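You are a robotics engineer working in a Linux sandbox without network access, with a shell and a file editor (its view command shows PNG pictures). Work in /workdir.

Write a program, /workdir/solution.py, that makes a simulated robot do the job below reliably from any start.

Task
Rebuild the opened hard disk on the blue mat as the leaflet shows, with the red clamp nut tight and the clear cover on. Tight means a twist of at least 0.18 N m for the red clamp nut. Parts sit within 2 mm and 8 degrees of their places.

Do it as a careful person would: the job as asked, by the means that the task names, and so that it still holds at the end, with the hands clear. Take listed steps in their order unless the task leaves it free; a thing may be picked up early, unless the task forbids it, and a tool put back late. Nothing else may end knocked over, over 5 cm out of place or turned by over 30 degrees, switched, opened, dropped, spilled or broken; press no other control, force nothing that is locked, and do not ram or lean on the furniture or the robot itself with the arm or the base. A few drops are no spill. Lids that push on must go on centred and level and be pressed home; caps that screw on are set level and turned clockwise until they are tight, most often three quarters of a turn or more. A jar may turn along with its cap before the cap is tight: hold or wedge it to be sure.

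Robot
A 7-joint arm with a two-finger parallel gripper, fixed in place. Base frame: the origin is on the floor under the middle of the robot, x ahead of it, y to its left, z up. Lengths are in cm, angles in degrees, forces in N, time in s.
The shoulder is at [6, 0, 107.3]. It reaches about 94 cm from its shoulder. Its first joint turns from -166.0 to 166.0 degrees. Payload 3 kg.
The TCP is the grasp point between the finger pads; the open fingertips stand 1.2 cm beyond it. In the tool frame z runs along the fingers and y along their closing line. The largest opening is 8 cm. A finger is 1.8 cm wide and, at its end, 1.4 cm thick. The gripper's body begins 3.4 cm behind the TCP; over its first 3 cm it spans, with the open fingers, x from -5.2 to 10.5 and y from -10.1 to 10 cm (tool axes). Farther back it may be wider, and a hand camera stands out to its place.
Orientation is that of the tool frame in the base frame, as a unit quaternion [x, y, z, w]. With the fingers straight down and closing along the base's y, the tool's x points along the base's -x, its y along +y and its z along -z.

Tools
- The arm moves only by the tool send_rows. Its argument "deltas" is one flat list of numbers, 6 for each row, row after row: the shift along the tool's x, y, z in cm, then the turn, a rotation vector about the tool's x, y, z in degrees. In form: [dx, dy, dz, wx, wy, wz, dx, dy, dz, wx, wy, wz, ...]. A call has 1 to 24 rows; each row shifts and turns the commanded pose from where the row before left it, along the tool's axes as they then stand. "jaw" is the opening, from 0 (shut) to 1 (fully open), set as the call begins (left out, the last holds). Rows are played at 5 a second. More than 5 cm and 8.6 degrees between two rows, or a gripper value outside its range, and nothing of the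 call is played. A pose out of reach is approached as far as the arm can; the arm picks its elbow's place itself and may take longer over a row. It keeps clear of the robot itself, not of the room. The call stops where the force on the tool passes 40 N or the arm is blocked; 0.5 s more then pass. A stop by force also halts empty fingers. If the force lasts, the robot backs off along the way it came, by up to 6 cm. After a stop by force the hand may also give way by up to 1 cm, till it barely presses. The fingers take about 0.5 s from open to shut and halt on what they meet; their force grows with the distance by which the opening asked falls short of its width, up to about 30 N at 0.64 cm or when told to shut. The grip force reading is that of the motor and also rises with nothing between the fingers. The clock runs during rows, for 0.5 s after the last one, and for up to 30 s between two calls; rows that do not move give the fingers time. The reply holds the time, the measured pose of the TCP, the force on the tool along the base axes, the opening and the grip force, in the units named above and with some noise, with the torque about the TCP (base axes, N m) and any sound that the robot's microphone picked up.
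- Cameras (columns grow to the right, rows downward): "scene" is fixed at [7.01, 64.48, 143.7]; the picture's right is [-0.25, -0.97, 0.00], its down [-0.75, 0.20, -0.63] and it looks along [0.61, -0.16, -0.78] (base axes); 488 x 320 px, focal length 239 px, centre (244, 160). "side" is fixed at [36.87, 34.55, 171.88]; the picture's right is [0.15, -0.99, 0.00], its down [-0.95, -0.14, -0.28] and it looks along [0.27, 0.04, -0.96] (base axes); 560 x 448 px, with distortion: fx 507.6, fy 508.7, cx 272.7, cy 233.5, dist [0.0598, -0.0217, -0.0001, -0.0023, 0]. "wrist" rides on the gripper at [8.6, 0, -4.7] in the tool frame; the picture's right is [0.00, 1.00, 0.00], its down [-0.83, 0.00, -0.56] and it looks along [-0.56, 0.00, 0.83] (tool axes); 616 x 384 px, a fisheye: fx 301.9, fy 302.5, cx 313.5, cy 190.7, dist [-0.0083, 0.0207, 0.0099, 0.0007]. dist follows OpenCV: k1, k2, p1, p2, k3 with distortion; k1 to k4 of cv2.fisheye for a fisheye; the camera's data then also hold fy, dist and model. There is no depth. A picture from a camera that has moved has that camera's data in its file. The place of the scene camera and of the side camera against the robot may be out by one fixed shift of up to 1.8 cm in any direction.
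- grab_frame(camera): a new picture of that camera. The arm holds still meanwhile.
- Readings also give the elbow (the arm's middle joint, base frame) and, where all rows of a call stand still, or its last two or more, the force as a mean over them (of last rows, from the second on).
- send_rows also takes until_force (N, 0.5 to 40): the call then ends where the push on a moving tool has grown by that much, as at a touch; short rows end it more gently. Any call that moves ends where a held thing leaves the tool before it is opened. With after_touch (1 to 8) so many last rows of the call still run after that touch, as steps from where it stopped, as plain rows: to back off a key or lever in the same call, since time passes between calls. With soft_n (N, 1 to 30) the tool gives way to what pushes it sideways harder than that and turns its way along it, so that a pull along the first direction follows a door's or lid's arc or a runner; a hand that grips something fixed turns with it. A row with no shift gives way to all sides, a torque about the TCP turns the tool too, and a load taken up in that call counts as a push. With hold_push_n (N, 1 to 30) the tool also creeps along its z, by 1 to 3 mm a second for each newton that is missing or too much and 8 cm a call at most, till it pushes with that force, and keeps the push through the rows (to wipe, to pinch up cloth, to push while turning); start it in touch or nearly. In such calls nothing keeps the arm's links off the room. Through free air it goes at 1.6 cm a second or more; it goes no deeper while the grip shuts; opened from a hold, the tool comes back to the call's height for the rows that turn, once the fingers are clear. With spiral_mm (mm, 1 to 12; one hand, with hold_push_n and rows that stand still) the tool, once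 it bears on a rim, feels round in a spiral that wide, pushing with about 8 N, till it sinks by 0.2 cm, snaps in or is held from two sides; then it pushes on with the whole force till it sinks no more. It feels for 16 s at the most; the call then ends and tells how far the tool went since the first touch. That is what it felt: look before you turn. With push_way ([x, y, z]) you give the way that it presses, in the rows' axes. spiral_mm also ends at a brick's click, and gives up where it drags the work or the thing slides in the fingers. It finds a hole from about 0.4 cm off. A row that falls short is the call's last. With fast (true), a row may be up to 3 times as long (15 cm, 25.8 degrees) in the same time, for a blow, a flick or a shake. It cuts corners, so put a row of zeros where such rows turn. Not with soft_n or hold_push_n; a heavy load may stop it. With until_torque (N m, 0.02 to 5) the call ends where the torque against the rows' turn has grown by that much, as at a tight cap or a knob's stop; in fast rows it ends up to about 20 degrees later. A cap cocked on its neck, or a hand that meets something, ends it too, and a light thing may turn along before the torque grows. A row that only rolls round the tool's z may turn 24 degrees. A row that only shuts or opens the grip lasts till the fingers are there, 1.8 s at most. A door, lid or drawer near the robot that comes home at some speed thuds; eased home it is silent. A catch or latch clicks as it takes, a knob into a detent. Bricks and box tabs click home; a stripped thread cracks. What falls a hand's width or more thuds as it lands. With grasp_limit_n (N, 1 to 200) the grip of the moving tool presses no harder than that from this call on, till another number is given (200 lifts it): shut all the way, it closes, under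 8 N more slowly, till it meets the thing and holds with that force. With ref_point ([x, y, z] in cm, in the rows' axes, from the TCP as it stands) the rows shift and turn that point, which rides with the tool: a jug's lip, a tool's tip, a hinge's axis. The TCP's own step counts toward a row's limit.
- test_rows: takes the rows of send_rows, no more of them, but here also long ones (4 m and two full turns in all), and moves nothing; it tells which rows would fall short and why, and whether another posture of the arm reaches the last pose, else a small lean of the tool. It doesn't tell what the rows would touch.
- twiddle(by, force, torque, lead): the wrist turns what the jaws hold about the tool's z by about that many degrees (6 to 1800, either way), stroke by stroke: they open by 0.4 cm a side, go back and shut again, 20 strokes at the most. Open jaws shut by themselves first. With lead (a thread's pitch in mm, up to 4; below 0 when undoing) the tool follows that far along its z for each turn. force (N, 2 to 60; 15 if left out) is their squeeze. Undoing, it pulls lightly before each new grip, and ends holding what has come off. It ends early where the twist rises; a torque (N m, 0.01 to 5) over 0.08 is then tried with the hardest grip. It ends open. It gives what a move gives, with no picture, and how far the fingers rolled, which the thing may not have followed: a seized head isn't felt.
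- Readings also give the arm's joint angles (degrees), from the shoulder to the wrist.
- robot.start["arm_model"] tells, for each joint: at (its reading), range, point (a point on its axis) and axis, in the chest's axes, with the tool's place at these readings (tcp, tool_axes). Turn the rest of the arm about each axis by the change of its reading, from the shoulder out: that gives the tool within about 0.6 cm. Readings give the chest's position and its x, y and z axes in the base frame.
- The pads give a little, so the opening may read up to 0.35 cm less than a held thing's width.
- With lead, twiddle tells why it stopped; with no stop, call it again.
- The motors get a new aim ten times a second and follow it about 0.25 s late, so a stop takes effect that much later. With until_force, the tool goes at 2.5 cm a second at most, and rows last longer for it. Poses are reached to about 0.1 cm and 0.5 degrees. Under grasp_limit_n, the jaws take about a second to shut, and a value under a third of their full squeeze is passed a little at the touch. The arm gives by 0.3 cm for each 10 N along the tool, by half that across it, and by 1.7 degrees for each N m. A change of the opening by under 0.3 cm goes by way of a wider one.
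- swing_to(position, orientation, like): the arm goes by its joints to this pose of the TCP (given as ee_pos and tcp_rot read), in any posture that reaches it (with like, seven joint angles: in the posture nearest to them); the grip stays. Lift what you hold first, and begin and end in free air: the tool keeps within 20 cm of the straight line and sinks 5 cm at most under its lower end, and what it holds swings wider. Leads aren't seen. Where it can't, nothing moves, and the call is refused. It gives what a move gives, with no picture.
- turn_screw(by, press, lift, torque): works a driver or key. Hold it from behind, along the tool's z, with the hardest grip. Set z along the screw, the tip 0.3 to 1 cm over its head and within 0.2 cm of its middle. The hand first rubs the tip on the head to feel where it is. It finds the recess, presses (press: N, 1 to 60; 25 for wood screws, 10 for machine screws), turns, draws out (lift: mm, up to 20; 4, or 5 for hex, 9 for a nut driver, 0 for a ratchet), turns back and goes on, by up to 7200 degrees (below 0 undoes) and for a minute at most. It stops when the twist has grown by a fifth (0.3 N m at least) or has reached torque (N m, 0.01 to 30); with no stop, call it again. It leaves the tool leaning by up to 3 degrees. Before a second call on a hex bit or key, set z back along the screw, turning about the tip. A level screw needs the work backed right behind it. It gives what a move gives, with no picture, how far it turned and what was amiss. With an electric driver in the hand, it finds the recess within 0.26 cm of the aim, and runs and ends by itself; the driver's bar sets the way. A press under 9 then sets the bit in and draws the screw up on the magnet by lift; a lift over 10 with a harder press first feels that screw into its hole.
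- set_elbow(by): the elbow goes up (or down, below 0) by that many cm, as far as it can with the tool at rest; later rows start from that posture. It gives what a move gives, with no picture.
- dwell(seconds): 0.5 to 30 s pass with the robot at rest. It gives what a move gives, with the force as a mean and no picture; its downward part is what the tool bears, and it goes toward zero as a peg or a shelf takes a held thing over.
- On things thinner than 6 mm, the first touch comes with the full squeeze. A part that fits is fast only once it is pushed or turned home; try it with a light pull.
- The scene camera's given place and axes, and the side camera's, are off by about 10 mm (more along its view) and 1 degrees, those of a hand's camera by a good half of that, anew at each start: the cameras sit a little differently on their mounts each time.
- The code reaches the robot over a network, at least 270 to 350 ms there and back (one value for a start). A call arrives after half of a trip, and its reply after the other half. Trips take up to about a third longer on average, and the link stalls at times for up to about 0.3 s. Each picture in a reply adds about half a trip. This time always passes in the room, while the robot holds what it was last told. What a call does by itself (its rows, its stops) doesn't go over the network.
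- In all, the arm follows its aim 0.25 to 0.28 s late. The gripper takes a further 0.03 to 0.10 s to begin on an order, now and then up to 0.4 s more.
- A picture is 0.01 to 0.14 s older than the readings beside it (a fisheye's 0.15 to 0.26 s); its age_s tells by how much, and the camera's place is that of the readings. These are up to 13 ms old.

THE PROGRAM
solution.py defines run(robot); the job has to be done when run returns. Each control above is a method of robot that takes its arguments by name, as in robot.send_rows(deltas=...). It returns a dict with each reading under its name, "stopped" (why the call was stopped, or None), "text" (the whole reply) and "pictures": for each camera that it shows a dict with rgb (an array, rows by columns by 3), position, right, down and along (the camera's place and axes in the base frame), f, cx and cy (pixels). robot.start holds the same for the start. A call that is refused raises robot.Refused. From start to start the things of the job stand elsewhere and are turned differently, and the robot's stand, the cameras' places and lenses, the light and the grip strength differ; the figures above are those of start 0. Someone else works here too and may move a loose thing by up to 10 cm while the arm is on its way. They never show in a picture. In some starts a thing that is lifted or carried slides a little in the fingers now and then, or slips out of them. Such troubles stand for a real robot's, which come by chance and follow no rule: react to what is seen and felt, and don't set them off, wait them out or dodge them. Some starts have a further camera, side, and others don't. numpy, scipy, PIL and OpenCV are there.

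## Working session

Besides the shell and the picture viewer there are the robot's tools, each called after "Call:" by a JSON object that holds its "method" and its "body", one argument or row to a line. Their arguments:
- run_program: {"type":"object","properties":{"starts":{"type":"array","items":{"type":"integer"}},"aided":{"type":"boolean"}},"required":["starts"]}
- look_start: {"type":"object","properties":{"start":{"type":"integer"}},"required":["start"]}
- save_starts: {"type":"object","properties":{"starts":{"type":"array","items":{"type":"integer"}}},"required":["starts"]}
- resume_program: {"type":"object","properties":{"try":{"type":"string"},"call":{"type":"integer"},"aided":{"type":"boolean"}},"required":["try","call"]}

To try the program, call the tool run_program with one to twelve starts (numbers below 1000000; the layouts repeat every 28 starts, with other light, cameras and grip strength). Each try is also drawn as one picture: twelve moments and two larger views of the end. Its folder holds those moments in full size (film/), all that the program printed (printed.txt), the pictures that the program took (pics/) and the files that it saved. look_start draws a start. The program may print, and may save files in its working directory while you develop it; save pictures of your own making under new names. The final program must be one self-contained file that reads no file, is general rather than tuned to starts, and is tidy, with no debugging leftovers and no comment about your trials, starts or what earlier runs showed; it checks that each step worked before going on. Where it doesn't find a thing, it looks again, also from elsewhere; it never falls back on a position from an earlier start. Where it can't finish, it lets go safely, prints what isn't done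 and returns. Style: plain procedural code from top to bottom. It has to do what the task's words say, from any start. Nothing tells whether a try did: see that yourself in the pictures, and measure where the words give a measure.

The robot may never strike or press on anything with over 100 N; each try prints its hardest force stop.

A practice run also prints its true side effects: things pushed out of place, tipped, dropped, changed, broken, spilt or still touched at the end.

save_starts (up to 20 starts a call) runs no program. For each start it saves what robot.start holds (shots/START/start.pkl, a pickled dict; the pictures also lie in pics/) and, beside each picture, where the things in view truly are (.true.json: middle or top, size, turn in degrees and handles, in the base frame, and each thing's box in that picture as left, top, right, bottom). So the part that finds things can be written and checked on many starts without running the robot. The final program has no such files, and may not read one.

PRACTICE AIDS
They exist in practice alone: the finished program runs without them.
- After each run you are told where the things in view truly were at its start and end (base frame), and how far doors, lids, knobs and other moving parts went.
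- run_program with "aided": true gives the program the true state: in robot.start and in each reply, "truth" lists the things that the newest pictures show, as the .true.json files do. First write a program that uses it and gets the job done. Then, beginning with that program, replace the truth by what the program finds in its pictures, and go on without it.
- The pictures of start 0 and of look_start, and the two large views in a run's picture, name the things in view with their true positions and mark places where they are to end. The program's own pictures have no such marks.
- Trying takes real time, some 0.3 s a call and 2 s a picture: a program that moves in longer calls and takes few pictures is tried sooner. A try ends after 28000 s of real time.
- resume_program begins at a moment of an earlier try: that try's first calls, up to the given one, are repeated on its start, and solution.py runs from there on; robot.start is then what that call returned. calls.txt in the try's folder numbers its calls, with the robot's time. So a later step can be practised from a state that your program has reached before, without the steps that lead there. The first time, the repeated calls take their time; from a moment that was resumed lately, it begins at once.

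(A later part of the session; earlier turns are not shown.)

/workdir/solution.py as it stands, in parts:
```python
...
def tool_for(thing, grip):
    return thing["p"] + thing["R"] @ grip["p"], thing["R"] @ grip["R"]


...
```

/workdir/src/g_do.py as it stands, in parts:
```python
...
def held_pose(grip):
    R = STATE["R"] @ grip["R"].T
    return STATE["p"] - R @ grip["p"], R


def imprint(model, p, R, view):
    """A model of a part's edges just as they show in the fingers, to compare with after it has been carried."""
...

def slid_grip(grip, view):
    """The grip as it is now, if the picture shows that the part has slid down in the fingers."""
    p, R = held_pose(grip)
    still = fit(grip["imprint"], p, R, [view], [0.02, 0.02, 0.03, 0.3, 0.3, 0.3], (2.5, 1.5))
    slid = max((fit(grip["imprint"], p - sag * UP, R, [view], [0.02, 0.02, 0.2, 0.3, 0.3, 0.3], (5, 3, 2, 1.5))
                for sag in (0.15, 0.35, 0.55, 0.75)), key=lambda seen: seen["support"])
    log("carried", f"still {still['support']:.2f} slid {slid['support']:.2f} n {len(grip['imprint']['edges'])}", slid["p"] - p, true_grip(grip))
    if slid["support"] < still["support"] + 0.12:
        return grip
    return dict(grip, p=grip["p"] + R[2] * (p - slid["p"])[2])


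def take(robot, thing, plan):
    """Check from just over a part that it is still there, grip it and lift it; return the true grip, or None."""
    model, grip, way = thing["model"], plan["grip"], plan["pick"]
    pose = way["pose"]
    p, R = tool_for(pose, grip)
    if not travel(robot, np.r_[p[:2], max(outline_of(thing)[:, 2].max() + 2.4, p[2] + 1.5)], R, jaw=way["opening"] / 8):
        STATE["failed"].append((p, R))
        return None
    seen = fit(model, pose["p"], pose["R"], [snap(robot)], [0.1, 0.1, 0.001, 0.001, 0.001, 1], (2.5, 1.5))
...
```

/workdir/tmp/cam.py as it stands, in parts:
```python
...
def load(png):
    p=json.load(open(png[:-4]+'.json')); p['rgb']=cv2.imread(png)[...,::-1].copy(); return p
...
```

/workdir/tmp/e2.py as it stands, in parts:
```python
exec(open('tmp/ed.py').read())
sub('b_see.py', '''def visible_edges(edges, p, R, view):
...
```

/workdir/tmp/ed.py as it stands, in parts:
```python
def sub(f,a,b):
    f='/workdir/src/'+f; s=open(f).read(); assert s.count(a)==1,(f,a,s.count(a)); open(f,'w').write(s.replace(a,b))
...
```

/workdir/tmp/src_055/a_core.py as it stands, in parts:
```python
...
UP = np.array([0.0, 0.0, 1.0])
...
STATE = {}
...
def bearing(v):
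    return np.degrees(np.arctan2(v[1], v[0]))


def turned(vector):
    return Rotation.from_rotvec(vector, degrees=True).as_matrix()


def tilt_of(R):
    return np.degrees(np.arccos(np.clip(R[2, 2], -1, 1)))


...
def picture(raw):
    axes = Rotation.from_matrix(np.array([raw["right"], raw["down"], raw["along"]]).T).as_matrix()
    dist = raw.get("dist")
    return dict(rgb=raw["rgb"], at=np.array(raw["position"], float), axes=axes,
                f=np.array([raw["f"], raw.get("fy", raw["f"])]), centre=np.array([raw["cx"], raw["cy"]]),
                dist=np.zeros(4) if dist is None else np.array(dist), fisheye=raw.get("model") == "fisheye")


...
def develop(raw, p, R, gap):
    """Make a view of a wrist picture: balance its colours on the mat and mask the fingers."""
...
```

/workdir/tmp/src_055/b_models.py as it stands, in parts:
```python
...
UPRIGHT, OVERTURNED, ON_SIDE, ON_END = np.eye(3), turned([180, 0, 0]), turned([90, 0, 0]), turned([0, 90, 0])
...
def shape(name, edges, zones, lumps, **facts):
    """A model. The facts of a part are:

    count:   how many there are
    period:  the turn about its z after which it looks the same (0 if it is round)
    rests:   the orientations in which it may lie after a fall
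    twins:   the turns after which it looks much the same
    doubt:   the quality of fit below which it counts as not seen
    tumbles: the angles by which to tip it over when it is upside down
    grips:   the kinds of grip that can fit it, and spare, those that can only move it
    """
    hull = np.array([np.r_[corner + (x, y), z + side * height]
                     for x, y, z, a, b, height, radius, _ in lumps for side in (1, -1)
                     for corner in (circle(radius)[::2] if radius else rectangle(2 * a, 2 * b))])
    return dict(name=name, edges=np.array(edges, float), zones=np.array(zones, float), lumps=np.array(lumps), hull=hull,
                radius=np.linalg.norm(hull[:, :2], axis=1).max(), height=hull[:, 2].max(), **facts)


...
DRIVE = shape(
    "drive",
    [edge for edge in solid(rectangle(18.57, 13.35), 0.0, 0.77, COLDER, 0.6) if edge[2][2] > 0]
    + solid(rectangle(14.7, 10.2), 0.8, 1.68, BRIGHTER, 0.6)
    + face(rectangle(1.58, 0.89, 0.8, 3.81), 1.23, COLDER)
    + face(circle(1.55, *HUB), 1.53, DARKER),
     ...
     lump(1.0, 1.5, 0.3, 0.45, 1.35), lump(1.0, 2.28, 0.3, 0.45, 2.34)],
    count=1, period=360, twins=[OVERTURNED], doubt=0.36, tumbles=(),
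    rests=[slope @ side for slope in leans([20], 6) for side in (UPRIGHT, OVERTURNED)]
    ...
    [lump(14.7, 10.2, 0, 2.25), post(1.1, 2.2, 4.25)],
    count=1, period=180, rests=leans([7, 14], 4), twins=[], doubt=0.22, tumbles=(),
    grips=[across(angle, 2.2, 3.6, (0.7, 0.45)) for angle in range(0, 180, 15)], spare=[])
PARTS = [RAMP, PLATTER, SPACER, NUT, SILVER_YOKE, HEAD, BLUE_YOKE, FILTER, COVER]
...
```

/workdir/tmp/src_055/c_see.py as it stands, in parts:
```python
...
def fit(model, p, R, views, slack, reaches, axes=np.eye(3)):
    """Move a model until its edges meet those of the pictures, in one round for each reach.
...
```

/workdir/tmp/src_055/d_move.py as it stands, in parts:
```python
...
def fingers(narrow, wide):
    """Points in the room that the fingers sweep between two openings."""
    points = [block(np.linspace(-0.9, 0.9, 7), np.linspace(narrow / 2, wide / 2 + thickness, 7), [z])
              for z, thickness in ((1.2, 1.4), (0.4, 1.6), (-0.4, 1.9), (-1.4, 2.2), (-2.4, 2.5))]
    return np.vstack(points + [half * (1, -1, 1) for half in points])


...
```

```bash
cd /workdir; cat src/x_debug.py; sed -n 1,192p src/a_core.py
```

```text
import pickle, time
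DEBUG = dict(log=[], t0=time.time(), lines=[], robot=None, last={})
TRUTH = {"orange ramp": "orange head ramp", "silver yoke": "silver magnet yoke", "blue yoke": "blue magnet yoke", "white filter": "white air filter", "clear cover": "clear service cover"}
def plain(x):
    if isinstance(x, dict): return {k: (v["name"] if k == "model" and isinstance(v, dict) else plain(v)) for k, v in x.items() if k not in ("views", "view", "reference", "imprint")}
    if isinstance(x, (list, tuple)): return [plain(v) for v in x]
    return x
def fmt(a, n=2): return "[" + " ".join(f"{x:.{n}f}" for x in np.ravel(a)) + "]"
def true_grip(grip):
    DEBUG["log"].append(dict(tag="grip", items=[plain(grip)], step=STATE.get("step"), model=grip["imprint"]["name"]))
    model = grip["imprint"]; p, R = held_pose(grip); c = p + R @ [-0.88 * (model["name"] == "head stack"), 0, model["height"] / 2]
    ts = [t for t in DEBUG["last"].get("truth") or [] if t["name"] == TRUTH.get(model["name"], model["name"])]
    if not ts: return ""
    t = min(ts, key=lambda t: np.linalg.norm(np.array(t["centre"]) - c))
    return "TRUE " + fmt((np.array(t["centre"]) - c) @ STATE["R"]) + f" tilt {t['tilt'] - tilt_of(R):.0f}"
def show_plan(pl):
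    DEBUG["log"].append(dict(tag="planned", items=[plain(pl)], step=STATE.get("step")))
    g = pl['grip']; p, R = tool_for(pl['pick']['pose'], g); p2, R2 = tool_for(pl['place']['pose'], g)
    return '%s %s %.1f(%.1f %.1f %.1f) w%.1f L%.2f lean %d/%d tilt %d' % (pl['place']['pose']['model']['name'][:5], 'fit' if pl['place']['pose']['depth'] else 'MOVE', pl['cost'], g['cost'], pl['pick']['cost'], pl['place']['cost'], g['width'], pl['place']['left'], tilt_of(-R), tilt_of(-R2), tilt_of(pl['place']['pose']['R']))
def log(tag, *items):
    r = STATE["reply"]; text = ""
    if len(items) == 2 and isinstance(items[0], dict):
        a, b = items
        text = f"q {a['support']:.2f}*{a['colour']:.2f} "
        ts = [t for t in DEBUG["last"].get("truth") or [] if t["name"] == TRUTH.get(a["model"]["name"], a["model"]["name"])]
        if ts:
            c = middle_of(a) - 0.88 * a["R"][:, 0] * (a["model"] is HEAD); t = min(ts, key=lambda t: np.linalg.norm(t["centre"] - c))
            if np.linalg.norm(t["centre"] - c) > 0.25 or abs(t["tilt"] - tilt_of(a["R"])) > 3 or t["tilt"] > 3: text += f"TRUE {fmt(t['centre'] - c, 1)} z {t['centre'][2]} tilt {t['tilt']}/{tilt_of(a['R']):.0f} "
        text += "d " + fmt((a["p"] - b["p"]) @ STATE["drive"]["R"]) + " r " + fmt(Rotation.from_matrix(b["R"].T @ a["R"]).as_rotvec(degrees=True), 0)
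    elif items: text = " ".join(fmt(i) if isinstance(i, np.ndarray) else str(plain(i)) for i in items)
    extra = [l for l in r["text"].split("\n") if l.split(":")[0] not in ("clock", "ee_pos", "tcp_rot", "force", "mean force", "ft_torque", "finger_gap", "grip_force", "joint angles", "elbow", "chest position", "chest axes", "joints allow a turn about the tool's z of", "truth") and not l.startswith("stopped in")]
    line = f"{r['clock']:.0f} #{DEBUG.get('calls')} p{sum('raw' in e for e in DEBUG['log'])-1} {str(STATE.get('step'))[:8]}: {tag} {text}" + (f" gap {r['finger_gap']} F {fmt(r.get('mean force') or r['force'], 1)} " if tag in ("gripped", "missed", "lowered", "lost", "carried") else " ") + " ".join(x[:160] for x in extra)
    DEBUG["lines"].append(line); DEBUG["log"].append(dict(tag=tag, items=plain(items), step=STATE.get("step"), loose=plain(STATE["loose"]) if tag in ("found", "searched", "plan", "no plan") else None, fitted=plain(STATE["fitted"]) if tag in ("plan", "no plan", "searched") else None))
    open("log.txt", "a").write(line + "\n")
_snap = snap
def snap(robot):
    view = _snap(robot); r = DEBUG["last"]; raw = dict(r["pictures"]["wrist"]); raw["rgb"] = cv2.imencode(".png", raw["rgb"])[1]
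    DEBUG["log"].append(dict(raw=raw, truth=r.get("truth"), last={k: v for k, v in STATE["reply"].items() if k not in ("pictures", "truth")}, step=STATE.get("step")))
    return view
class Spy:
    def __init__(self, robot): self.robot = robot; self.start = robot.start; self.Refused = robot.Refused; DEBUG["calls"] = 0
    def __getattr__(self, name):
        def call(**k):
            r = getattr(self.robot, name)(**k); DEBUG["last"] = r; DEBUG["calls"] += 1
            sound = [l for l in r.get("text", "").split("\n") if l.startswith("sound") or "heard" in l]
            if (r.get("stopped") and name != "twiddle") or sound: open("log.txt", "a").write(f"   #{DEBUG['calls']} {name} {str(r['stopped']).split(';')[0][:120].replace('the force on the tool changed by as much as was asked', 'FORCE')} at {r['ee_pos']} F {r['force']} gap {r['finger_gap']} {sound or ''}\n")
            return r
        return call
_run = run
def run(robot):
    try: _run(Spy(robot))
    finally:
        pickle.dump(dict(log=DEBUG["log"], state=plain({k: v for k, v in STATE.items() if k != "reply"})), open("data.pkl", "wb"))
        print("real", round(time.time() - DEBUG["t0"]), "clock", STATE["reply"]["clock"])
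"""Rebuild the opened hard disk on the blue mat in the order that its leaflet shows.

The wrist camera surveys the mat and is calibrated on the drive. Every part is found by fitting its outline to
several pictures, carried to its seat and looked at again. A part that is not on its seat is searched for, turned
upright or moved to a free spot if need be, and fitted again.

Lengths are in cm, angles in degrees. A pose is a position p and a rotation matrix R in the base frame.
    view:  a wrist picture with the camera's pose and lens
    model: the edges, colour zones, solid lumps and grips of one kind of part, in the part's own frame
    thing: a model at a pose, with the marks that its fit to the pictures earned
    seat:  a thing at its place in the drive, with the depth over which it has to slide straight down
    grip:  the tool's pose in the part's frame, with the width between the fingers
    way:   a pose at which to take or leave a part, with the jaw's opening and the height left for it to fall
    plan:  a grip, a way to pick the part up and a way to place it
"""
from itertools import product

import cv2
import numpy as np
from scipy.ndimage import binary_fill_holes
from scipy.optimize import least_squares
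from scipy.spatial.transform import Rotation

SHOULDER = np.array([6.0, 0.0, 107.3])
UPPER_ARM, FOREARM = 32.7, 39.3
MOUNT = np.array([8.58, 0.0, -4.75])  # the wrist camera in the tool frame
BENCH_HEIGHT = 75.2  # a rough value for the first look; the drive then gives the true one
UP = np.array([0.0, 0.0, 1.0])

# What is known so far: the latest reply, the tool's measured pose (p, R) and commanded pose (aim), the camera's
# calibration, the mat, its boards, the drive, the loose and the fitted parts, and the tool poses that failed.
STATE = {}


# ---------- Geometry and the arm's reach ----------

def unit(v):
    return v / (np.linalg.norm(v, axis=-1, keepdims=True) + 1e-12)


def wrap(angle, period=360.0):
    return (angle + period / 2) % period - period / 2


def heading(angle):
    return np.array([np.cos(np.radians(angle)), np.sin(np.radians(angle)), 0.0])


def bearing(v):
    return np.degrees(np.arctan2(v[1], v[0]))


def turned(vector):
    return Rotation.from_rotvec(vector, degrees=True).as_matrix()


def tilt_of(R):
    return np.degrees(np.arccos(np.clip(R[2, 2], -1, 1)))


def leans(angles, directions):
    """No turn, and a lean by each angle in so many directions."""
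    return [np.eye(3)] + [turned(angle * heading(a)) for angle in angles for a in np.arange(directions) * 360 / directions]


def levelled(R):
    """The nearest orientation that has one of its axes vertical."""
    index = np.abs(R[2]).argmax()
    axis = R[:, index] * np.sign(R[2, index])
    return turned(unit(np.cross(axis, UP)) * np.degrees(np.arccos(min(axis[2], 1)))) @ R


def plane(centre, yaw, width, depth, cell):
    """A level grid of points."""
    u, v = np.meshgrid(np.arange(-width / 2, width / 2 + 1e-6, cell), np.arange(-depth / 2, depth / 2 + 1e-6, cell))
    return np.asarray(centre) + u[..., None] * heading(yaw) + v[..., None] * heading(yaw + 90)


def attitude(yaw, lean=(0.0, 0.0)):
    """The tool's orientation with the fingers down, turned by yaw, and their tips leaning along a level vector."""
    return turned([lean[1], -lean[0], 0.0]) @ turned(yaw * UP) @ np.diag([-1.0, 1.0, -1.0])


def yaw_and_lean(p, R):
    """The inverse of attitude, with the yaw counted from the middle of the last joint's range."""
    lean = unit(R[:2, 2]) * tilt_of(-R)
    yaw = bearing(-(turned([-lean[1], lean[0], 0.0]) @ R)[:, 0])
    middle = bearing(p - SHOULDER) + 45
    return middle + wrap(yaw - middle), lean


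def wrist_offset(p, R):
    """The way from the shoulder to the wrist."""
    out = p - SHOULDER
    return out - 20.7 * R[:, 2] - 8.8 * unit(out - R[:, 2] * (out @ R[:, 2]))


def reachable(p, R, longest=70.4):
    """Whether the arm's length and the range of its wrist allow this pose with the elbow up."""
    yaw, lean = yaw_and_lean(p, R)
    wrist, outward = wrist_offset(p, R), lean @ unit((p - SHOULDER)[:2])
    span = np.linalg.norm(wrist)
    if not 24 < span < longest or abs(yaw - bearing(p - SHOULDER) - 45) > 150 + max(outward, 0) / 3:
        return False
    forearm_dip = np.arccos((FOREARM ** 2 + span ** 2 - UPPER_ARM ** 2) / (2 * FOREARM * span)) - np.arcsin(wrist[2] / span)
    return np.linalg.norm(lean) - 62 < outward < 104 - np.degrees(forearm_dip)


# ---------- Pictures ----------

BLUE, DARK, PALE, GREY, AMBER, RED, LINES = range(7)  # channels: six colours, then lines by their direction
MAT_COLOUR = np.float32([70, 102, 145])


def picture(raw):
    axes = Rotation.from_matrix(np.array([raw["right"], raw["down"], raw["along"]]).T).as_matrix()
    dist = raw.get("dist")
    return dict(rgb=raw["rgb"], at=np.array(raw["position"], float), axes=axes,
                f=np.array([raw["f"], raw.get("fy", raw["f"])]), centre=np.array([raw["cx"], raw["cy"]]),
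                dist=np.zeros(4) if dist is None else np.array(dist), fisheye=raw.get("model") == "fisheye")


def project(pic, points):
    """The pixels that show these points."""
    local = (points - pic["at"]) @ pic["axes"]
    x, y, z = local[..., 0], local[..., 1], local[..., 2]
    r = np.sqrt(x * x + y * y) + 1e-9
    k = pic["dist"]
    if pic["fisheye"]:
        t = np.arctan2(r, z)
        t2 = t * t
        scale = t * (1 + t2 * (k[0] + t2 * (k[1] + t2 * (k[2] + t2 * k[3])))) / r
    else:
        z = np.maximum(z, 1e-3)
        t2 = np.minimum((r / z) ** 2, 2)
        scale = (1 + t2 * (k[0] + t2 * k[1])) / z
    return local[..., :2] * scale[..., None] * pic["f"] + pic["centre"]


def sample(image, uv, method=cv2.INTER_LINEAR):
    if not uv.size:
        return np.zeros(uv.shape[:-1] + image.shape[2:], image.dtype)
    values = cv2.remap(image, uv.reshape(len(uv), -1, 2).astype(np.float32), None, method)
    return values.reshape(uv.shape[:-1] + image.shape[2:])


def is_blue(rgb):
    level = np.log(rgb + 8.0)
    return (level[..., 2] - level[..., 0] > 0.35) & (level[..., 2] - level[..., 1] > 0.12) & (rgb[..., 2] > 40)


def above(value, limit, width):
    """A soft comparison, from 0 to 1."""
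    return np.clip((value - limit) / width + 0.5, 0, 1)


def colour_maps(rgb):
    """How well each pixel matches each of the six colours."""
    r, g, b = np.moveaxis(np.log(rgb + 10), -1, 0)
    neutral = above(0.3, np.abs(r - b - 0.05), 0.2) * above(0.25, np.abs(r - g), 0.15)
    light = (r + g) / 2
    return np.dstack([above(b - r, 0.35, 0.2) * above(b - g, 0.15, 0.1),
                      above(0.45, np.abs(r - b), 0.2) * above(4.55, light, 0.3),
                      neutral * above(light, 4.75, 0.4),
                      neutral,
                      above(g - b, 0.22, 0.2) * above(r - b, 0.33, 0.2) * above(0.85, r - g, 0.2) * above(r - g, -0.1, 0.1),
                      above(0.25, g - b, 0.2) * above(r - g, 0.5, 0.3)])


def mounted(view, error):
    """The view with its camera shifted and turned from the given place by the error of its mount."""
    at, axes = view["given"]
    return dict(view, at=at + axes @ error[:3], axes=axes @ turned(error[3:]), error=error)


def develop(raw, p, R, gap):
    """Make a view of a wrist picture: balance its colours on the mat and mask the fingers."""
    view = picture(raw)
    view = mounted(dict(view, given=(view["at"], view["axes"]), tool=(p, R)), STATE["camera error"])
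    rgb = raw["rgb"].astype(np.float32)
    blue = is_blue(rgb)
    if blue.sum() > 4000:
        STATE["gain"] = MAT_COLOUR / np.median(rgb[blue], 0)
    view["rgb"] = rgb * STATE["gain"]
    view["clear"] = np.zeros(blue.shape, np.float32)
    view["clear"][4:-4, 4:-4] = rgb.max(2)[4:-4, 4:-4] > 0
    for side in (1, -1):
        corners = np.array([(x, side * (gap / 2 + y), z) for x in (-1.0, 1.0) for y, z in
                            ((0, 1.3), (1.6, 1.3), (2.4, -1), (2.4, -4), (0, -4))])
        cv2.fillConvexPoly(view["clear"], cv2.convexHull(project(view, p + corners @ R.T).astype(np.int32)), 0)
    view["colours"] = np.uint8(255 * colour_maps(cv2.GaussianBlur(view["rgb"], (0, 0), 0.6)))
    return view
```

```bash
cd /workdir; grep -n "def snap" -A14 src/d_move.py | head -60; ls runs/*/data.pkl | wc -l; ls runs/*/data.pkl | tail -70 | tr '\n' ' '; nproc
cat > tmp/t95.py <<'EOF'
import pickle,sys,time,glob
src=''.join(open(f).read() for f in sorted(glob.glob('/workdir/src/[a-p]_*.py')))
def log(*a): pass
exec(src)
M={m['name']:m for m in PARTS+[DRIVE]}
D=pickle.load(open('runs/058_start491/data.pkl','rb'))
L=D['log']
for i,e in enumerate(L):
    if e.get('step')=='head stack' and i<10000:
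        print(i, 'RAW' if 'raw' in e else e['tag'], list(e['items'][0].keys()) if e.get('tag')=='grip' else '')
        if e.get('tag')=='lowered': break
print(D['state'].keys()); print([e for e in L if 'raw' in e][5]['last'].keys())
EOF
python3 tmp/t95.py
```

```text
176:def snap(robot):
177-    raw = robot.grab_frame(camera="wrist")["pictures"]["wrist"]
178-    return develop(raw, STATE["p"], STATE["R"], STATE["reply"]["finger_gap"])
179-
180-
181:def snap_hand(robot):
182-    """Take a picture and read the tool's pose, more finely than the readings give it, from the camera's place."""
183-    view = snap(robot)
184-    (at, axes), (offset, turn) = view["given"], STATE["mount"]
185-    STATE["R"] = axes @ turn.T
186-    STATE["p"] = at - STATE["R"] @ offset
187-    return view
188-
189-
190-def look(robot, target, count, distance=13.5, pitch=0.0, earlier=(), apart=32):
191-    """Take some views of a point, from directions well apart from each other and from the earlier views."""
192-    local = MOUNT + distance * np.array([-0.438, 0, 0.899])
193-    outward = unit((target - SHOULDER)[:2])
194-    body = np.vstack([BODY, fingers(8, 8)])
195-    options = []
71
runs/010_start60/data.pkl runs/010_start62/data.pkl runs/010_start63/data.pkl runs/010_start65/data.pkl runs/010_start66/data.pkl runs/010_start69/data.pkl runs/010_start70/data.pkl runs/010_start77/data.pkl runs/010_start79/data.pkl runs/010_start81/data.pkl runs/011_start84/data.pkl runs/011_start85/data.pkl runs/011_start86/data.pkl runs/011_start90/data.pkl runs/014_start90/data.pkl runs/015_start105/data.pkl runs/015_start107/data.pkl runs/015_start113/data.pkl runs/015_start114/data.pkl runs/015_start118/data.pkl runs/015_start93/data.pkl runs/015_start97/data.pkl runs/015_start98/data.pkl runs/016_start113/data.pkl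 runs/016_start114/data.pkl runs/017_start118/data.pkl runs/017_start93/data.pkl runs/017_start98/data.pkl runs/018_start145/data.pkl runs/018_start147/data.pkl runs/018_start150/data.pkl runs/019_start173/data.pkl runs/019_start175/data.pkl runs/019_start178/data.pkl runs/019_start179/data.pkl runs/019_start180/data.pkl runs/019_start184/data.pkl runs/025_start186/data.pkl runs/030_start227/data.pkl runs/030_start238/data.pkl runs/030_start242/data.pkl runs/030_start245/data.pkl runs/030_start247/data.pkl runs/034_start252/data.pkl runs/034_start254/data.pkl runs/034_start257/data.pkl runs/034_start259/data.pkl runs/034_start260/data.pkl runs/034_start263/data.pkl runs/034_start268/data.pkl runs/034_start271/data.pkl runs/040_start377/data.pkl runs/041_start377/data.pkl runs/042_start392/data.pkl runs/042_start393/data.pkl runs/042_start394/data.pkl runs/042_start398/data.pkl runs/042_start402/data.pkl runs/042_start404/data.pkl runs/042_start405/data.pkl runs/042_start433/data.pkl runs/056_start476/data.pkl runs/057_start476/data.pkl runs/058_start482/data.pkl runs/058_start488/data.pkl runs/058_start491/data.pkl runs/058_start493/data.pkl runs/058_start495/data.pkl runs/058_start498/data.pkl runs/058_start500/data.pkl 2
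314 RAW 
315 RAW 
316 RAW 
317 inspected 
318 has plan 
319 planned 
320 plan 
321 RAW 
322 hover 
323 RAW 
324 grip ['cost', 'p', 'R', 'width', 'give', 'shallow']
325 gripped 
326 RAW 
327 grip ['cost', 'p', 'R', 'width', 'give', 'shallow']
328 carried 
329 lowered 
dict_keys(['bias', 'camera error', 'gain', 'loose', 'fitted', 'failed', 'p', 'R', 'aim', 'mat', 'mount', 'drive', 'spindle', 'boards', 'bare at first', 'step'])
dict_keys(['stopped', 'text', 'clock', 'ee_pos', 'tcp_rot', 'force', 'mean force', 'ft_torque', 'finger_gap', 'grip_force', 'joint angles', 'elbow', "joints allow a turn about the tool's z of", 'chest position', 'chest axes'])
```

```bash
cd /workdir; cat > tmp/t96.py <<'EOF'
import pickle,glob
out=[]
for f in sorted(glob.glob('runs/0[3-5]*/data.pkl')):
    D=pickle.load(open(f,'rb')); L=D['log']; st={k:D['state'].get(k) for k in ('camera error','gain','mount','spindle')}
    g=None
    for i,e in enumerate(L):
        if e.get('tag')=='gripped' and L[i-1].get('tag')=='grip': g=(L[i-2],L[i-1])
        if e.get('tag')=='carried' and g and L[i-1].get('tag')=='grip' and g[1]['model'] in ('head stack','clear cover'):
            out.append(dict(run=f.split('/')[1],model=g[1]['model'],grip=g[1]['items'][0],a=g[0],b=L[i-2],state=st,text=e['items'][0])); g=None
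pickle.dump(out,open('tmp/carries.pkl','wb')); print(len(out))
EOF
python3 tmp/t96.py
cat > tmp/t97.py <<'EOF'
import pickle,sys,time,glob
src=''.join(open(f).read() for f in sorted(glob.glob('/workdir/src/[a-p]_*.py')))
def log(*a): pass
exec(src)
M={m['name']:m for m in PARTS+[DRIVE]}
def hand(e):
    raw=dict(e['raw']); raw['rgb']=cv2.imdecode(raw['rgb'],1)
    pic=picture(raw); offset,turn=STATE['mount']
    STATE['R']=pic['axes']@turn.T; STATE['p']=pic['at']-STATE['R']@offset
    return develop(raw,STATE['p'],STATE['R'],e['last']['finger_gap'])
C=pickle.load(open('tmp/carries.pkl','rb'))
if __name__=='__main__':
  for c in C:
    if c['model']!='head stack': continue
    STATE.update(c['state']); grip=dict(c['grip']); model=M[c['model']]
    va=hand(c['a']); p,R=held_pose(grip)
    if tilt_of(R)>20: continue
    imp=imprint(model,p,R,va)
    def yaw(m,p,R,v):
        s=max((fit(m,p,R@turned(a*UP),[v],[0.05,0.05,0.1,0.5,0.5,4],(5,3,2,1.5)) for a in (0,6,-6,12,-12)),key=lambda s:s['support'])
        return '%5.1f (%.2f)'%(bearing((R.T@s['R'])[:,0]),s['support'])
    ya=yaw(model,p,R,va)
    vb=hand(c['b']); p,R=held_pose(grip)
    print(c['run'],c['text'],'w %.2f'%grip['width'],'model a',ya,'model b',yaw(model,p,R,vb),'imprint b',yaw(imp,p,R,vb))
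EOF
time python3 tmp/t97.py
```

```text
67Traceback (most recent call last):
  File "/workdir/tmp/t97.py", line 18, in <module>
    imp=imprint(model,p,R,va)
  File "<string>", line 1330, in imprint
  File "<string>", line 547, in fit
  File "<string>", line 487, in visible_edges
  File "<string>", line 475, in in_sight
TypeError: unsupported operand type(s) for -: 'NoneType' and 'float'

real	0m0.683s
user	0m0.760s
sys	0m0.092s
```

```bash
cd /workdir; sed -i "s/STATE.update(c\['state'\]);/STATE.clear(); STATE.update({k:v for k,v in c['state'].items() if v is not None});/" tmp/t97.py; time python3 tmp/t97.py
```

```text
030_start227 still 0.78 slid 0.77 n 54 w 1.55 model a  -0.8 (0.79) model b  -0.8 (0.77) imprint b  -0.0 (0.77)
030_start227 still 0.80 slid 0.80 n 51 w 1.55 model a   1.3 (0.60) model b   0.0 (0.67) imprint b  -0.2 (0.81)
030_start238 still 0.79 slid 0.80 n 61 w 1.55 model a  -0.2 (0.77) model b  -0.0 (0.71) imprint b   0.1 (0.81)
030_start242 still 0.86 slid 0.87 n 75 w 7.35 model a   0.1 (0.82) model b   0.3 (0.81) imprint b   0.1 (0.86)
030_start242 still 0.86 slid 0.87 n 58 w 1.55 model a   0.5 (0.79) model b   0.3 (0.82) imprint b  -0.0 (0.88)
030_start245 still 0.86 slid 0.85 n 117 w 7.35 model a  -0.7 (0.72) model b   0.1 (0.72) imprint b   0.0 (0.87)
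030_start245 still 0.81 slid 0.81 n 68 w 1.55 model a  -0.8 (0.78) model b  -0.8 (0.65) imprint b   0.0 (0.80)
030_start247 still 0.77 slid 0.76 n 50 w 1.55 model a  -1.3 (0.69) model b  -0.5 (0.56) imprint b  -0.2 (0.74)
030_start247 still 0.78 slid 0.83 n 57 w 1.55 model a  -0.2 (0.67) model b  -0.7 (0.76) imprint b  -0.2 (0.81)
034_start252 still 0.91 slid 0.91 n 74 w 1.55 model a   0.4 (0.74) model b   0.4 (0.68) imprint b  -0.0 (0.90)
034_start254 still 0.80 slid 0.80 n 57 w 1.55 model a  -0.1 (0.75) model b  -0.1 (0.81) imprint b   0.0 (0.80)
034_start257 still 0.82 slid 0.81 n 74 w 1.55 model a  -0.6 (0.79) model b  -0.4 (0.66) imprint b   0.0 (0.81)
034_start259 still 0.88 slid 0.86 n 53 w 1.55 model a   0.6 (0.55) model b   0.8 (0.50) imprint b   0.1 (0.88)
034_start260 still 0.90 slid 0.90 n 59 w 1.55 model a  -1.0 (0.67) model b  -0.3 (0.72) imprint b   0.0 (0.90)
034_start260 still 0.78 slid 0.82 n 59 w 1.55 model a  -0.3 (0.68) model b  -0.8 (0.71) imprint b  -0.1 (0.85)
034_start263 still 0.81 slid 0.81 n 73 w 1.55 model a   1.6 (0.68) model b   1.6 (0.59) imprint b   0.0 (0.82)
034_start268 still 0.82 slid 0.83 n 66 w 1.55 model a  -0.6 (0.59) model b  -0.4 (0.62) imprint b   0.2 (0.81)
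034_start271 still 0.78 slid 0.78 n 56 w 1.55 model a  -0.7 (0.66) model b   2.6 (0.49) imprint b   0.2 (0.80)
041_start377 still 0.72 slid 0.72 n 33 w 1.55 model a   0.4 (0.50) model b   0.7 (0.68) imprint b   0.1 (0.70)
042_start398 still 0.76 slid 0.76 n 58 w 1.55 model a   0.1 (0.73) model b   0.3 (0.70) imprint b   0.1 (0.76)
042_start402 still 0.96 slid 0.96 n 76 w 1.55 model a  -0.2 (0.73) model b  -0.2 (0.69) imprint b   0.0 (0.96)
042_start404 still 0.83 slid 0.83 n 58 w 1.55 model a   0.0 (0.79) model b   0.1 (0.68) imprint b  -0.2 (0.84)
042_start405 still 0.91 slid 0.91 n 59 w 1.55 model a   0.4 (0.80) model b   0.6 (0.77) imprint b   0.1 (0.90)
058_start482 still 0.85 slid 0.82 n 64 w 1.55 model a   0.6 (0.70) model b   0.6 (0.76) imprint b   0.2 (0.79)
058_start488 still 0.86 slid 0.86 n 57 w 1.55 model a  -1.0 (0.70) model b  -1.3 (0.77) imprint b   0.1 (0.86)
058_start491 still 0.38 slid 0.41 n 77 w 1.55 model a   0.1 (0.72) model b   5.0 (0.66) imprint b   4.8 (0.78)
058_start491 still 0.75 slid 0.77 n 51 w 1.55 model a   0.3 (0.63) model b  -0.5 (0.60) imprint b  -0.0 (0.77)
058_start491 still 0.83 slid 0.83 n 61 w 1.55 model a   0.4 (0.77) model b   0.3 (0.77) imprint b   0.0 (0.82)
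058_start491 still 0.91 slid 0.91 n 61 w 1.55 model a   0.0 (0.74) model b  -0.0 (0.78) imprint b   0.1 (0.90)
058_start491 still 0.86 slid 0.86 n 60 w 1.55 model a   0.4 (0.76) model b   0.5 (0.76) imprint b   0.1 (0.85)
058_start491 still 0.88 slid 0.88 n 61 w 1.55 model a   0.6 (0.80) model b   0.7 (0.79) imprint b   0.0 (0.86)
058_start491 still 0.92 slid 0.92 n 57 w 1.55 model a  -0.0 (0.75) model b  -0.1 (0.78) imprint b  -0.0 (0.89)
058_start491 still 0.89 slid 0.89 n 54 w 1.55 model a  -0.0 (0.52) model b  -0.9 (0.47) imprint b   0.0 (0.91)
058_start491 still 0.84 slid 0.82 n 59 w 1.55 model a   0.1 (0.70) model b   0.3 (0.77) imprint b   0.0 (0.82)
058_start491 still 0.87 slid 0.89 n 58 w 1.55 model a   0.4 (0.74) model b   0.5 (0.77) imprint b   0.1 (0.89)
058_start491 still 0.82 slid 0.80 n 60 w 1.55 model a  -0.0 (0.76) model b   0.1 (0.81) imprint b   0.0 (0.82)
058_start491 still 0.38 slid 0.39 n 58 w 1.55 model a   0.3 (0.69) model b   5.1 (0.66) imprint b   5.0 (0.75)
058_start493 still 0.74 slid 0.74 n 56 w 1.55 model a   0.6 (0.59) model b   0.5 (0.66) imprint b   0.0 (0.77)
058_start495 still 0.86 slid 0.86 n 64 w 1.55 model a   0.2 (0.77) model b   0.2 (0.65) imprint b   0.1 (0.86)
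058_start498 still 0.71 slid 0.71 n 66 w 1.55 model a  -0.4 (0.61) model b  -0.3 (0.65) imprint b   0.1 (0.74)
058_start500 still 0.85 slid 0.84 n 75 w 1.55 model a  -0.3 (0.71) model b  -0.2 (0.59) imprint b  -0.0 (0.83)
real	0m9.435s
user	0m9.299s
sys	0m0.311s
```

```bash
cd /workdir; cat > tmp/e1.py <<'EOF'
exec(open('tmp/ed.py').read())
s=open('src/g_do.py').read()
a=s[s.index('def slid_grip'):s.index('def take(')]
b='''def slid_grip(grip, view):
    """The grip as it is now, if the picture shows that the part has slid down or swivelled in the fingers."""
    model, (p, R) = grip["imprint"], held_pose(grip)
    still = fit(model, p, R, [view], [0.02, 0.02, 0.03, 0.3, 0.3, 0.3], (2.5, 1.5))
    moves = [(sag, 0) for sag in (0.15, 0.35, 0.55, 0.75)] + list(product((0, 0.35), model.get("swivels", ())))
    slid = max((fit(model, p - sag * UP, turned(swivel * UP) @ R, [view], [0.02, 0.02, 0.2, 0.3, 0.3, 3 if swivel else 0.3],
                    (5, 3, 2, 1.5)) for sag, swivel in moves), key=lambda seen: seen["support"])
    log("carried", f"still {still['support']:.2f} slid {slid['support']:.2f} n {len(grip['imprint']['edges'])} yaw {bearing(slid['R'] @ R[0]):.1f}", slid["p"] - p, true_grip(grip))
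    if slid["support"] < still["support"] + 0.12:
        return grip
    p, R = np.r_[p[:2], slid["p"][2]], turned(bearing(slid["R"] @ R[0]) * UP) @ R
    return dict(grip, p=(STATE["p"] - p) @ R, R=R.T @ STATE["R"])


'''
sub('g_do.py',a,b)
sub('b_models.py','''    grips:   the kinds''','''    swivels: the angles by which it may turn in the fingers, if it is held by a round boss
    grips:   the kinds''')
sub('b_models.py','count=1, period=360, twins=[OVERTURNED], doubt=0.36, tumbles=(),','count=1, period=360, twins=[OVERTURNED], doubt=0.36, tumbles=(), swivels=(4, -4, 9, -9, 14, -14),')
sub('b_models.py','twins=[], doubt=0.22, tumbles=(),','twins=[], doubt=0.22, tumbles=(), swivels=(3, -3, 5, -5, 7, -7, 10, -10),')
EOF
python3 tmp/e1.py
cat > tmp/t98.py <<'EOF'
exec(open('tmp/t97.py').read().split("if __name__")[0])
def true_grip(g): return ''
def log(*a): print(a[1], np.round(a[2],2), end=' ')
for c in C:
    STATE.clear(); STATE.update({k:v for k,v in c['state'].items() if v is not None}); grip=dict(c['grip']); model=M[c['model']]
    va=hand(c['a']); p,R=held_pose(grip); grip['imprint']=imprint(model,p,R,va)
    vb=hand(c['b']); print(c['run'][4:],c['model'][:5],end=' '); t=time.time(); g=slid_grip(grip,vb)
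    print('%.1fs'%(time.time()-t), '' if g is grip else 'CHANGED %s %s'%(np.round(g['p']-grip['p'],2), np.round(Rotation.from_matrix(g['R']@grip['R'].T).as_rotvec(degrees=True),1)))
EOF
python3 tmp/t98.py | sort -k2,2 -s
```

```text
start227 clear still 0.46 slid 0.68 n 31 yaw 10.0 [-0. -0.  0.] 0.1s CHANGED [-0. -0. -0.] [  0.  -0. -10.]
start238 clear still 0.42 slid 0.42 n 46 yaw 0.0 [-0.    0.   -0.01] 0.2s 
start242 clear still 0.69 slid 0.72 n 52 yaw 0.0 [ 0. -0.  0.] 0.2s 
start242 clear still 0.44 slid 0.44 n 52 yaw 0.3 [-0.    0.   -0.01] 0.2s 
start245 clear still 0.35 slid 0.37 n 48 yaw 6.2 [-0.  0. -0.] 0.2s 
start247 clear still 0.35 slid 0.35 n 35 yaw 0.0 [ 0.   -0.   -0.01] 0.2s 
start252 clear still 0.46 slid 0.46 n 43 yaw -0.0 [-0.    0.   -0.01] 0.2s 
start254 clear still 0.44 slid 0.44 n 47 yaw 0.0 [ 0.  0. -0.] 0.2s 
start257 clear still 0.43 slid 0.43 n 52 yaw -0.0 [0. 0. 0.] 0.2s 
start259 clear still 0.49 slid 0.51 n 45 yaw 0.0 [ 0.  0. -0.] 0.2s 
start260 clear still 0.33 slid 0.34 n 52 yaw -0.2 [-0. -0. -0.] 0.2s 
start260 clear still 0.70 slid 0.70 n 20 yaw 0.0 [-0. -0. -0.] 0.1s 
start263 clear still 0.44 slid 0.43 n 42 yaw 0.5 [-0.  0. -0.] 0.2s 
start268 clear still 0.45 slid 0.46 n 58 yaw 0.2 [-0.  0. -0.] 0.2s 
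start271 clear still 0.40 slid 0.40 n 39 yaw 0.0 [-0. -0.  0.] 0.2s 
start482 clear still 0.39 slid 0.39 n 54 yaw -0.0 [-0.  0. -0.] 0.2s 
start488 clear still 0.51 slid 0.51 n 54 yaw -0.0 [-0.01  0.01 -0.  ] 0.2s 
start493 clear still 0.30 slid 0.31 n 34 yaw 0.7 [-0.  0. -0.] 0.2s 
start495 clear still 0.39 slid 0.67 n 42 yaw -10.0 [ 0. -0.  0.] 0.1s CHANGED [ 0.   -0.01 -0.  ] [ 0.1  0.  10. ]
start498 clear still 0.44 slid 0.44 n 54 yaw -0.0 [-0.  0. -0.] 0.2s 
start500 clear still 0.67 slid 0.67 n 29 yaw 0.0 [ 0.  0. -0.] 0.2s 
start227 head  still 0.78 slid 0.78 n 54 yaw 0.0 [-0. -0.  0.] 0.1s 
start227 head  still 0.80 slid 0.80 n 51 yaw -0.1 [ 0.  0. -0.] 0.1s 
start238 head  still 0.86 slid 0.84 n 48 yaw -0.2 [-0.   -0.   -0.04] 0.1s 
start238 head  still 0.81 slid 0.83 n 60 yaw 0.0 [ 0.  0. -0.] 0.2s 
start242 head  still 0.86 slid 0.86 n 74 yaw 0.0 [-0.  0. -0.] 0.1s 
start242 head  still 0.88 slid 0.88 n 58 yaw -0.0 [ 0.  0. -0.] 0.1s 
start245 head  still 0.86 slid 0.86 n 117 yaw 0.1 [ 0. -0. -0.] 0.2s 
start245 head  still 0.79 slid 0.82 n 69 yaw -0.0 [0. 0. 0.] 0.2s 
start247 head  still 0.75 slid 0.75 n 49 yaw -0.1 [-0.  0. -0.] 0.1s 
start247 head  still 0.80 slid 0.83 n 55 yaw -1.4 [-0. -0. -0.] 0.1s 
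start252 head  still 0.90 slid 0.91 n 73 yaw -0.0 [ 0.  0. -0.] 0.2s 
start254 head  still 0.80 slid 0.80 n 60 yaw 0.0 [ 0. -0. -0.] 0.2s 
start257 head  still 0.82 slid 0.81 n 74 yaw 0.0 [-0.  0.  0.] 0.2s 
start259 head  still 0.88 slid 0.88 n 53 yaw 0.1 [-0.  0.  0.] 0.1s 
start260 head  still 0.90 slid 0.90 n 59 yaw 0.0 [ 0. -0. -0.] 0.1s 
start260 head  still 0.83 slid 0.83 n 59 yaw -0.1 [-0.  0.  0.] 0.1s 
start263 head  still 0.82 slid 0.83 n 72 yaw 0.1 [ 0.    0.   -0.01] 0.2s 
start268 head  still 0.82 slid 0.83 n 67 yaw 0.2 [0. 0. 0.] 0.2s 
start271 head  still 0.80 slid 0.78 n 56 yaw 0.1 [0. 0. 0.] 0.1s 
start377 head  still 0.74 slid 0.68 n 33 yaw 0.1 [ 0.   -0.    0.01] 0.2s 
start398 head  still 0.75 slid 0.76 n 60 yaw 0.0 [ 0. -0. -0.] 0.1s 
start402 head  still 0.96 slid 0.95 n 75 yaw 0.0 [-0.  0. -0.] 0.2s 
start404 head  still 0.83 slid 0.83 n 58 yaw -0.1 [-0.  0. -0.] 0.2s 
start405 head  still 0.93 slid 0.93 n 143 yaw -0.1 [ 0. -0. -0.] 0.2s 
start405 head  still 0.00 slid 0.00 n 0 yaw 0.0 [ 0.    0.   -0.15] 0.0s 
start405 head  still 0.91 slid 0.91 n 59 yaw 0.0 [ 0.  0. -0.] 0.1s 
start433 head  still 0.30 slid 0.92 n 142 yaw -0.4 [ 0.01  0.   -0.24] 0.2s CHANGED [-0.    0.01 -0.24] [-0.  -0.  -0.4]
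start433 head  still 0.00 slid 0.00 n 0 yaw -0.0 [ 0.    0.   -0.15] 0.0s 
start482 head  still 0.82 slid 0.83 n 61 yaw 0.1 [ 0. -0. -0.] 0.2s 
start488 head  still 0.86 slid 0.86 n 57 yaw 0.0 [ 0. -0. -0.] 0.1s 
start491 head  still 0.38 slid 0.72 n 77 yaw 4.9 [-0.01  0.01 -0.03] 0.2s CHANGED [-0.   -0.    0.03] [ 0.  -0.  -4.9]
start491 head  still 0.76 slid 0.77 n 50 yaw -0.0 [-0.    0.   -0.01] 0.1s 
start491 head  still 0.83 slid 0.83 n 61 yaw 0.0 [ 0. -0. -0.] 0.1s 
start491 head  still 0.91 slid 0.91 n 61 yaw 0.1 [ 0. -0. -0.] 0.2s 
start491 head  still 0.88 slid 0.86 n 59 yaw 0.1 [-0. -0. -0.] 0.1s 
start491 head  still 0.86 slid 0.86 n 59 yaw 0.0 [ 0. -0.  0.] 0.2s 
start491 head  still 0.92 slid 0.92 n 57 yaw -0.0 [ 0. -0. -0.] 0.1s 
start491 head  still 0.89 slid 0.89 n 54 yaw 0.0 [-0.  0. -0.] 0.1s 
start491 head  still 0.82 slid 0.83 n 59 yaw 0.0 [-0. -0. -0.] 0.1s 
start491 head  still 0.88 slid 0.89 n 59 yaw 0.1 [ 0.    0.   -0.01] 0.1s 
start491 head  still 0.82 slid 0.82 n 60 yaw 0.0 [ 0. -0. -0.] 0.1s 
start491 head  still 0.38 slid 0.75 n 58 yaw 4.8 [-0.    0.   -0.01] 0.2s CHANGED [ 0.   -0.    0.01] [ 0.   0.  -4.8]
start493 head  still 0.74 slid 0.74 n 57 yaw -0.0 [0. 0. 0.] 0.1s 
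start495 head  still 0.86 slid 0.86 n 64 yaw 0.1 [ 0.  0. -0.] 0.2s 
start498 head  still 0.71 slid 0.72 n 66 yaw 0.1 [0.   0.   0.01] 0.2s 
start500 head  still 0.85 slid 0.84 n 75 yaw -0.0 [ 0.  0. -0.] 0.2s 
```

```bash
cd /workdir; grep "clear co" runs/030_start227/log.txt | cut -c1-190; echo; grep "clear co" runs/058_start495/log.txt | cut -c1-190; grep -n "swivel" src/*.py | cut -c1-160
```

```text
814 #385 p117 clear co: inspected q 0.52*0.95 d [-0.02 -0.02 0.00] r [-0 0 -0] 
814 #385 p117 clear co: plan clear fit 0.8(0.2 0.5 0.1) w2.2 L0.00 lean 0/0 tilt 0 
822 #387 p118 clear co: hover q 0.52*1.00 d [-0.02 -0.01 -0.00] r [0 0 -0] 
828 #392 p119 clear co: gripped TRUE [0.07 -0.03 0.00] tilt -0 gap 2.13 F [0.1 -0.0 0.1] 
834 #395 p120 clear co: carried still 0.45 slid 0.45 n 28 [-0.00 0.00 -0.00] TRUE [0.18 -0.08 -0.03] tilt -0 gap 2.13 F [-0.2 0.0 -1.1] 
840 #397 p120 clear co: lowered [-0.01 0.05 -1.23] 0.04 gap 2.13 F [0.5 -1.8 0.1] 
851 #404 p122 clear co: seated q 0.41*0.98 d [-0.00 -0.01 -0.04] r [-0 0 -0] 
859 #407 p123 clear co: inspected q 0.44*0.99 d [-0.00 0.01 -0.01] r [-0 0 -0] 

990 #476 p149 clear co: inspected q 0.53*0.95 d [-0.00 -0.01 -0.00] r [-0 -0 0] 
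990 #476 p149 clear co: has plan  
990 #476 p149 clear co: plan clear fit 0.6(0.1 0.5 0.0) w2.2 L0.00 lean 0/0 tilt 0 
1000 #479 p150 clear co: hover q 0.58*1.00 d [-0.03 0.01 -0.00] r [-0 -0 -0] 
1007 #484 p151 clear co: gripped TRUE [-0.06 0.09 0.01] tilt -0 gap 2.09 F [-0.0 0.1 0.4] 
1016 #488 p152 clear co: carried still 0.42 slid 0.42 n 43 [-0.00 -0.00 -0.00] TRUE [-0.04 -0.08 -0.01] tilt -0 gap 2.09 F [0.1 -0.3 -1.1] 
1026 #494 p152 clear co: lowered [-0.05 -0.03 -1.15] 0.08 gap 2.11 F [0.1 0.5 -0.8] 
1038 #501 p154 clear co: seated q 0.44*1.00 d [0.03 0.01 -0.04] r [-0 0 -0] 
1042 #503 p155 clear co: inspected q 0.44*0.81 d [0.04 -0.00 -0.00] r [-0 0 -1] 
src/b_models.py:111:    swivels: the angles by which it may turn in the fingers, if it is held by a round boss
src/b_models.py:233:    count=1, period=360, twins=[OVERTURNED], doubt=0.36, tumbles=(), swivels=(4, -4, 9, -9, 14, -14),
src/b_models.py:257:    count=1, period=180, rests=leans([7, 14], 4), twins=[], doubt=0.22, tumbles=(), swivels=(3, -3, 5, -5, 7, -7, 10, -10),
src/f_plan.py:132:        swivel = turned(33 * rest[2, 2] * np.cross(rest[:, 0], back))  # upside down, it pivots on its tip
src/f_plan.py:133:        pose = posed(dict(thing, p=thing["p"] - 2.2 * back), swivel @ turned(90 * hinge) @ rest)
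src/g_do.py:37:    """The grip as it is now, if the picture shows that the part has slid down or swivelled in the fingers."""
src/g_do.py:40:    moves = [(sag, 0) for sag in (0.15, 0.35, 0.55, 0.75)] + list(product((0, 0.35), model.get("swivels", ())))
src/g_do.py:41:    slid = max((fit(model, p - sag * UP, turned(swivel * UP) @ R, [view], [0.02, 0.02, 0.2, 0.3, 0.3, 3 if swivel else 0.3],
src/g_do.py:42:                    (5, 3, 2, 1.5)) for sag, swivel in moves), key=lambda seen: seen["support"])
```

```bash
cd /workdir; cat > tmp/e2.py <<'EOF'
exec(open('tmp/ed.py').read())
sub('b_models.py',' swivels=(3, -3, 5, -5, 7, -7, 10, -10),','')
sub('b_models.py','swivels=(4, -4, 9, -9, 14, -14),','swivels=(4, -4, 9, -9),')
sub('b_models.py','the angles by which it may turn in the fingers, if it is held by a round boss','the turns in the fingers, if any, to look for after it has been carried')
sub('a_core.py','''upright or moved to a free spot if need be, and fitted again.''','''upright, dragged clear or moved to a free spot if need be, and fitted again.''')
EOF
python3 tmp/e2.py
cat > tmp/t99.py <<'EOF'
exec(open('tmp/t97.py').read().split("if __name__")[0])
def true_grip(g): return ''
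def log(*a): pass
n=0
for c in C:
    STATE.clear(); STATE.update({k:v for k,v in c['state'].items() if v is not None}); grip=dict(c['grip']); model=M[c['model']]
    va=hand(c['a']); p,R=held_pose(grip); grip['imprint']=imprint(model,p,R,va)
    vb=hand(c['b']); g=slid_grip(grip,vb); n+=1
    if g is not grip:
        s=[fit(grip['imprint'],*held_pose(x),[vb],[0.02,0.02,0.03,0.3,0.3,0.3],(2.5,1.5))['support'] for x in (grip,g)]
        p,R=held_pose(g); tp,tR=tool_for(dict(p=p,R=R),g)
        print(c['run'],c['model'],np.round(s,2),np.abs(tp-STATE['p']).max(),np.abs(tR-STATE['R']).max())
print(n)
EOF
python3 tmp/t99.py; ./final.sh; awk 'length>130' solution.py | wc -l; grep -n "log(\|DEBUG\|truth\|open(" solution.py | grep -v "np.log"; python3 -m pyflakes solution.py 2>&1 | head; cp solution.py tmp/final_059.py; rm -rf tmp/src_059; cp -r src tmp/src_059; grep -n "def slid_grip" -A13 solution.py
```

```text
042_start433 head stack [0.3  0.92] 0.0 5.360384488714565e-10
058_start491 head stack [0.38 0.65] 0.0 9.3200497102916e-10
058_start491 head stack [0.38 0.77] 0.0 7.871567980766159e-14
67
1672 solution.py
4ea85bf6672e202be914c2d80d5346b8  solution.py
0
python3.13: No module named pyflakes
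1338:def slid_grip(grip, view):
1339-    """The grip as it is now, if the picture shows that the part has slid down or swivelled in the fingers."""
1340-    model, (p, R) = grip["imprint"], held_pose(grip)
1341-    still = fit(model, p, R, [view], [0.02, 0.02, 0.03, 0.3, 0.3, 0.3], (2.5, 1.5))
1342-    moves = [(sag, 0) for sag in (0.15, 0.35, 0.55, 0.75)] + list(product((0, 0.35), model.get("swivels", ())))
1343-    slid = max((fit(model, p - sag * UP, turned(swivel * UP) @ R, [view], [0.02, 0.02, 0.2, 0.3, 0.3, 3 if swivel else 0.3],
1344-                    (5, 3, 2, 1.5)) for sag, swivel in moves), key=lambda seen: seen["support"])
1345-    if slid["support"] < still["support"] + 0.12:
1346-        return grip
1347-    p, R = np.r_[p[:2], slid["p"][2]], turned(bearing(slid["R"] @ R[0]) * UP) @ R
1348-    return dict(grip, p=(STATE["p"] - p) @ R, R=R.T @ STATE["R"])
1349-
1350-
1351-def take(robot, thing, plan):
```

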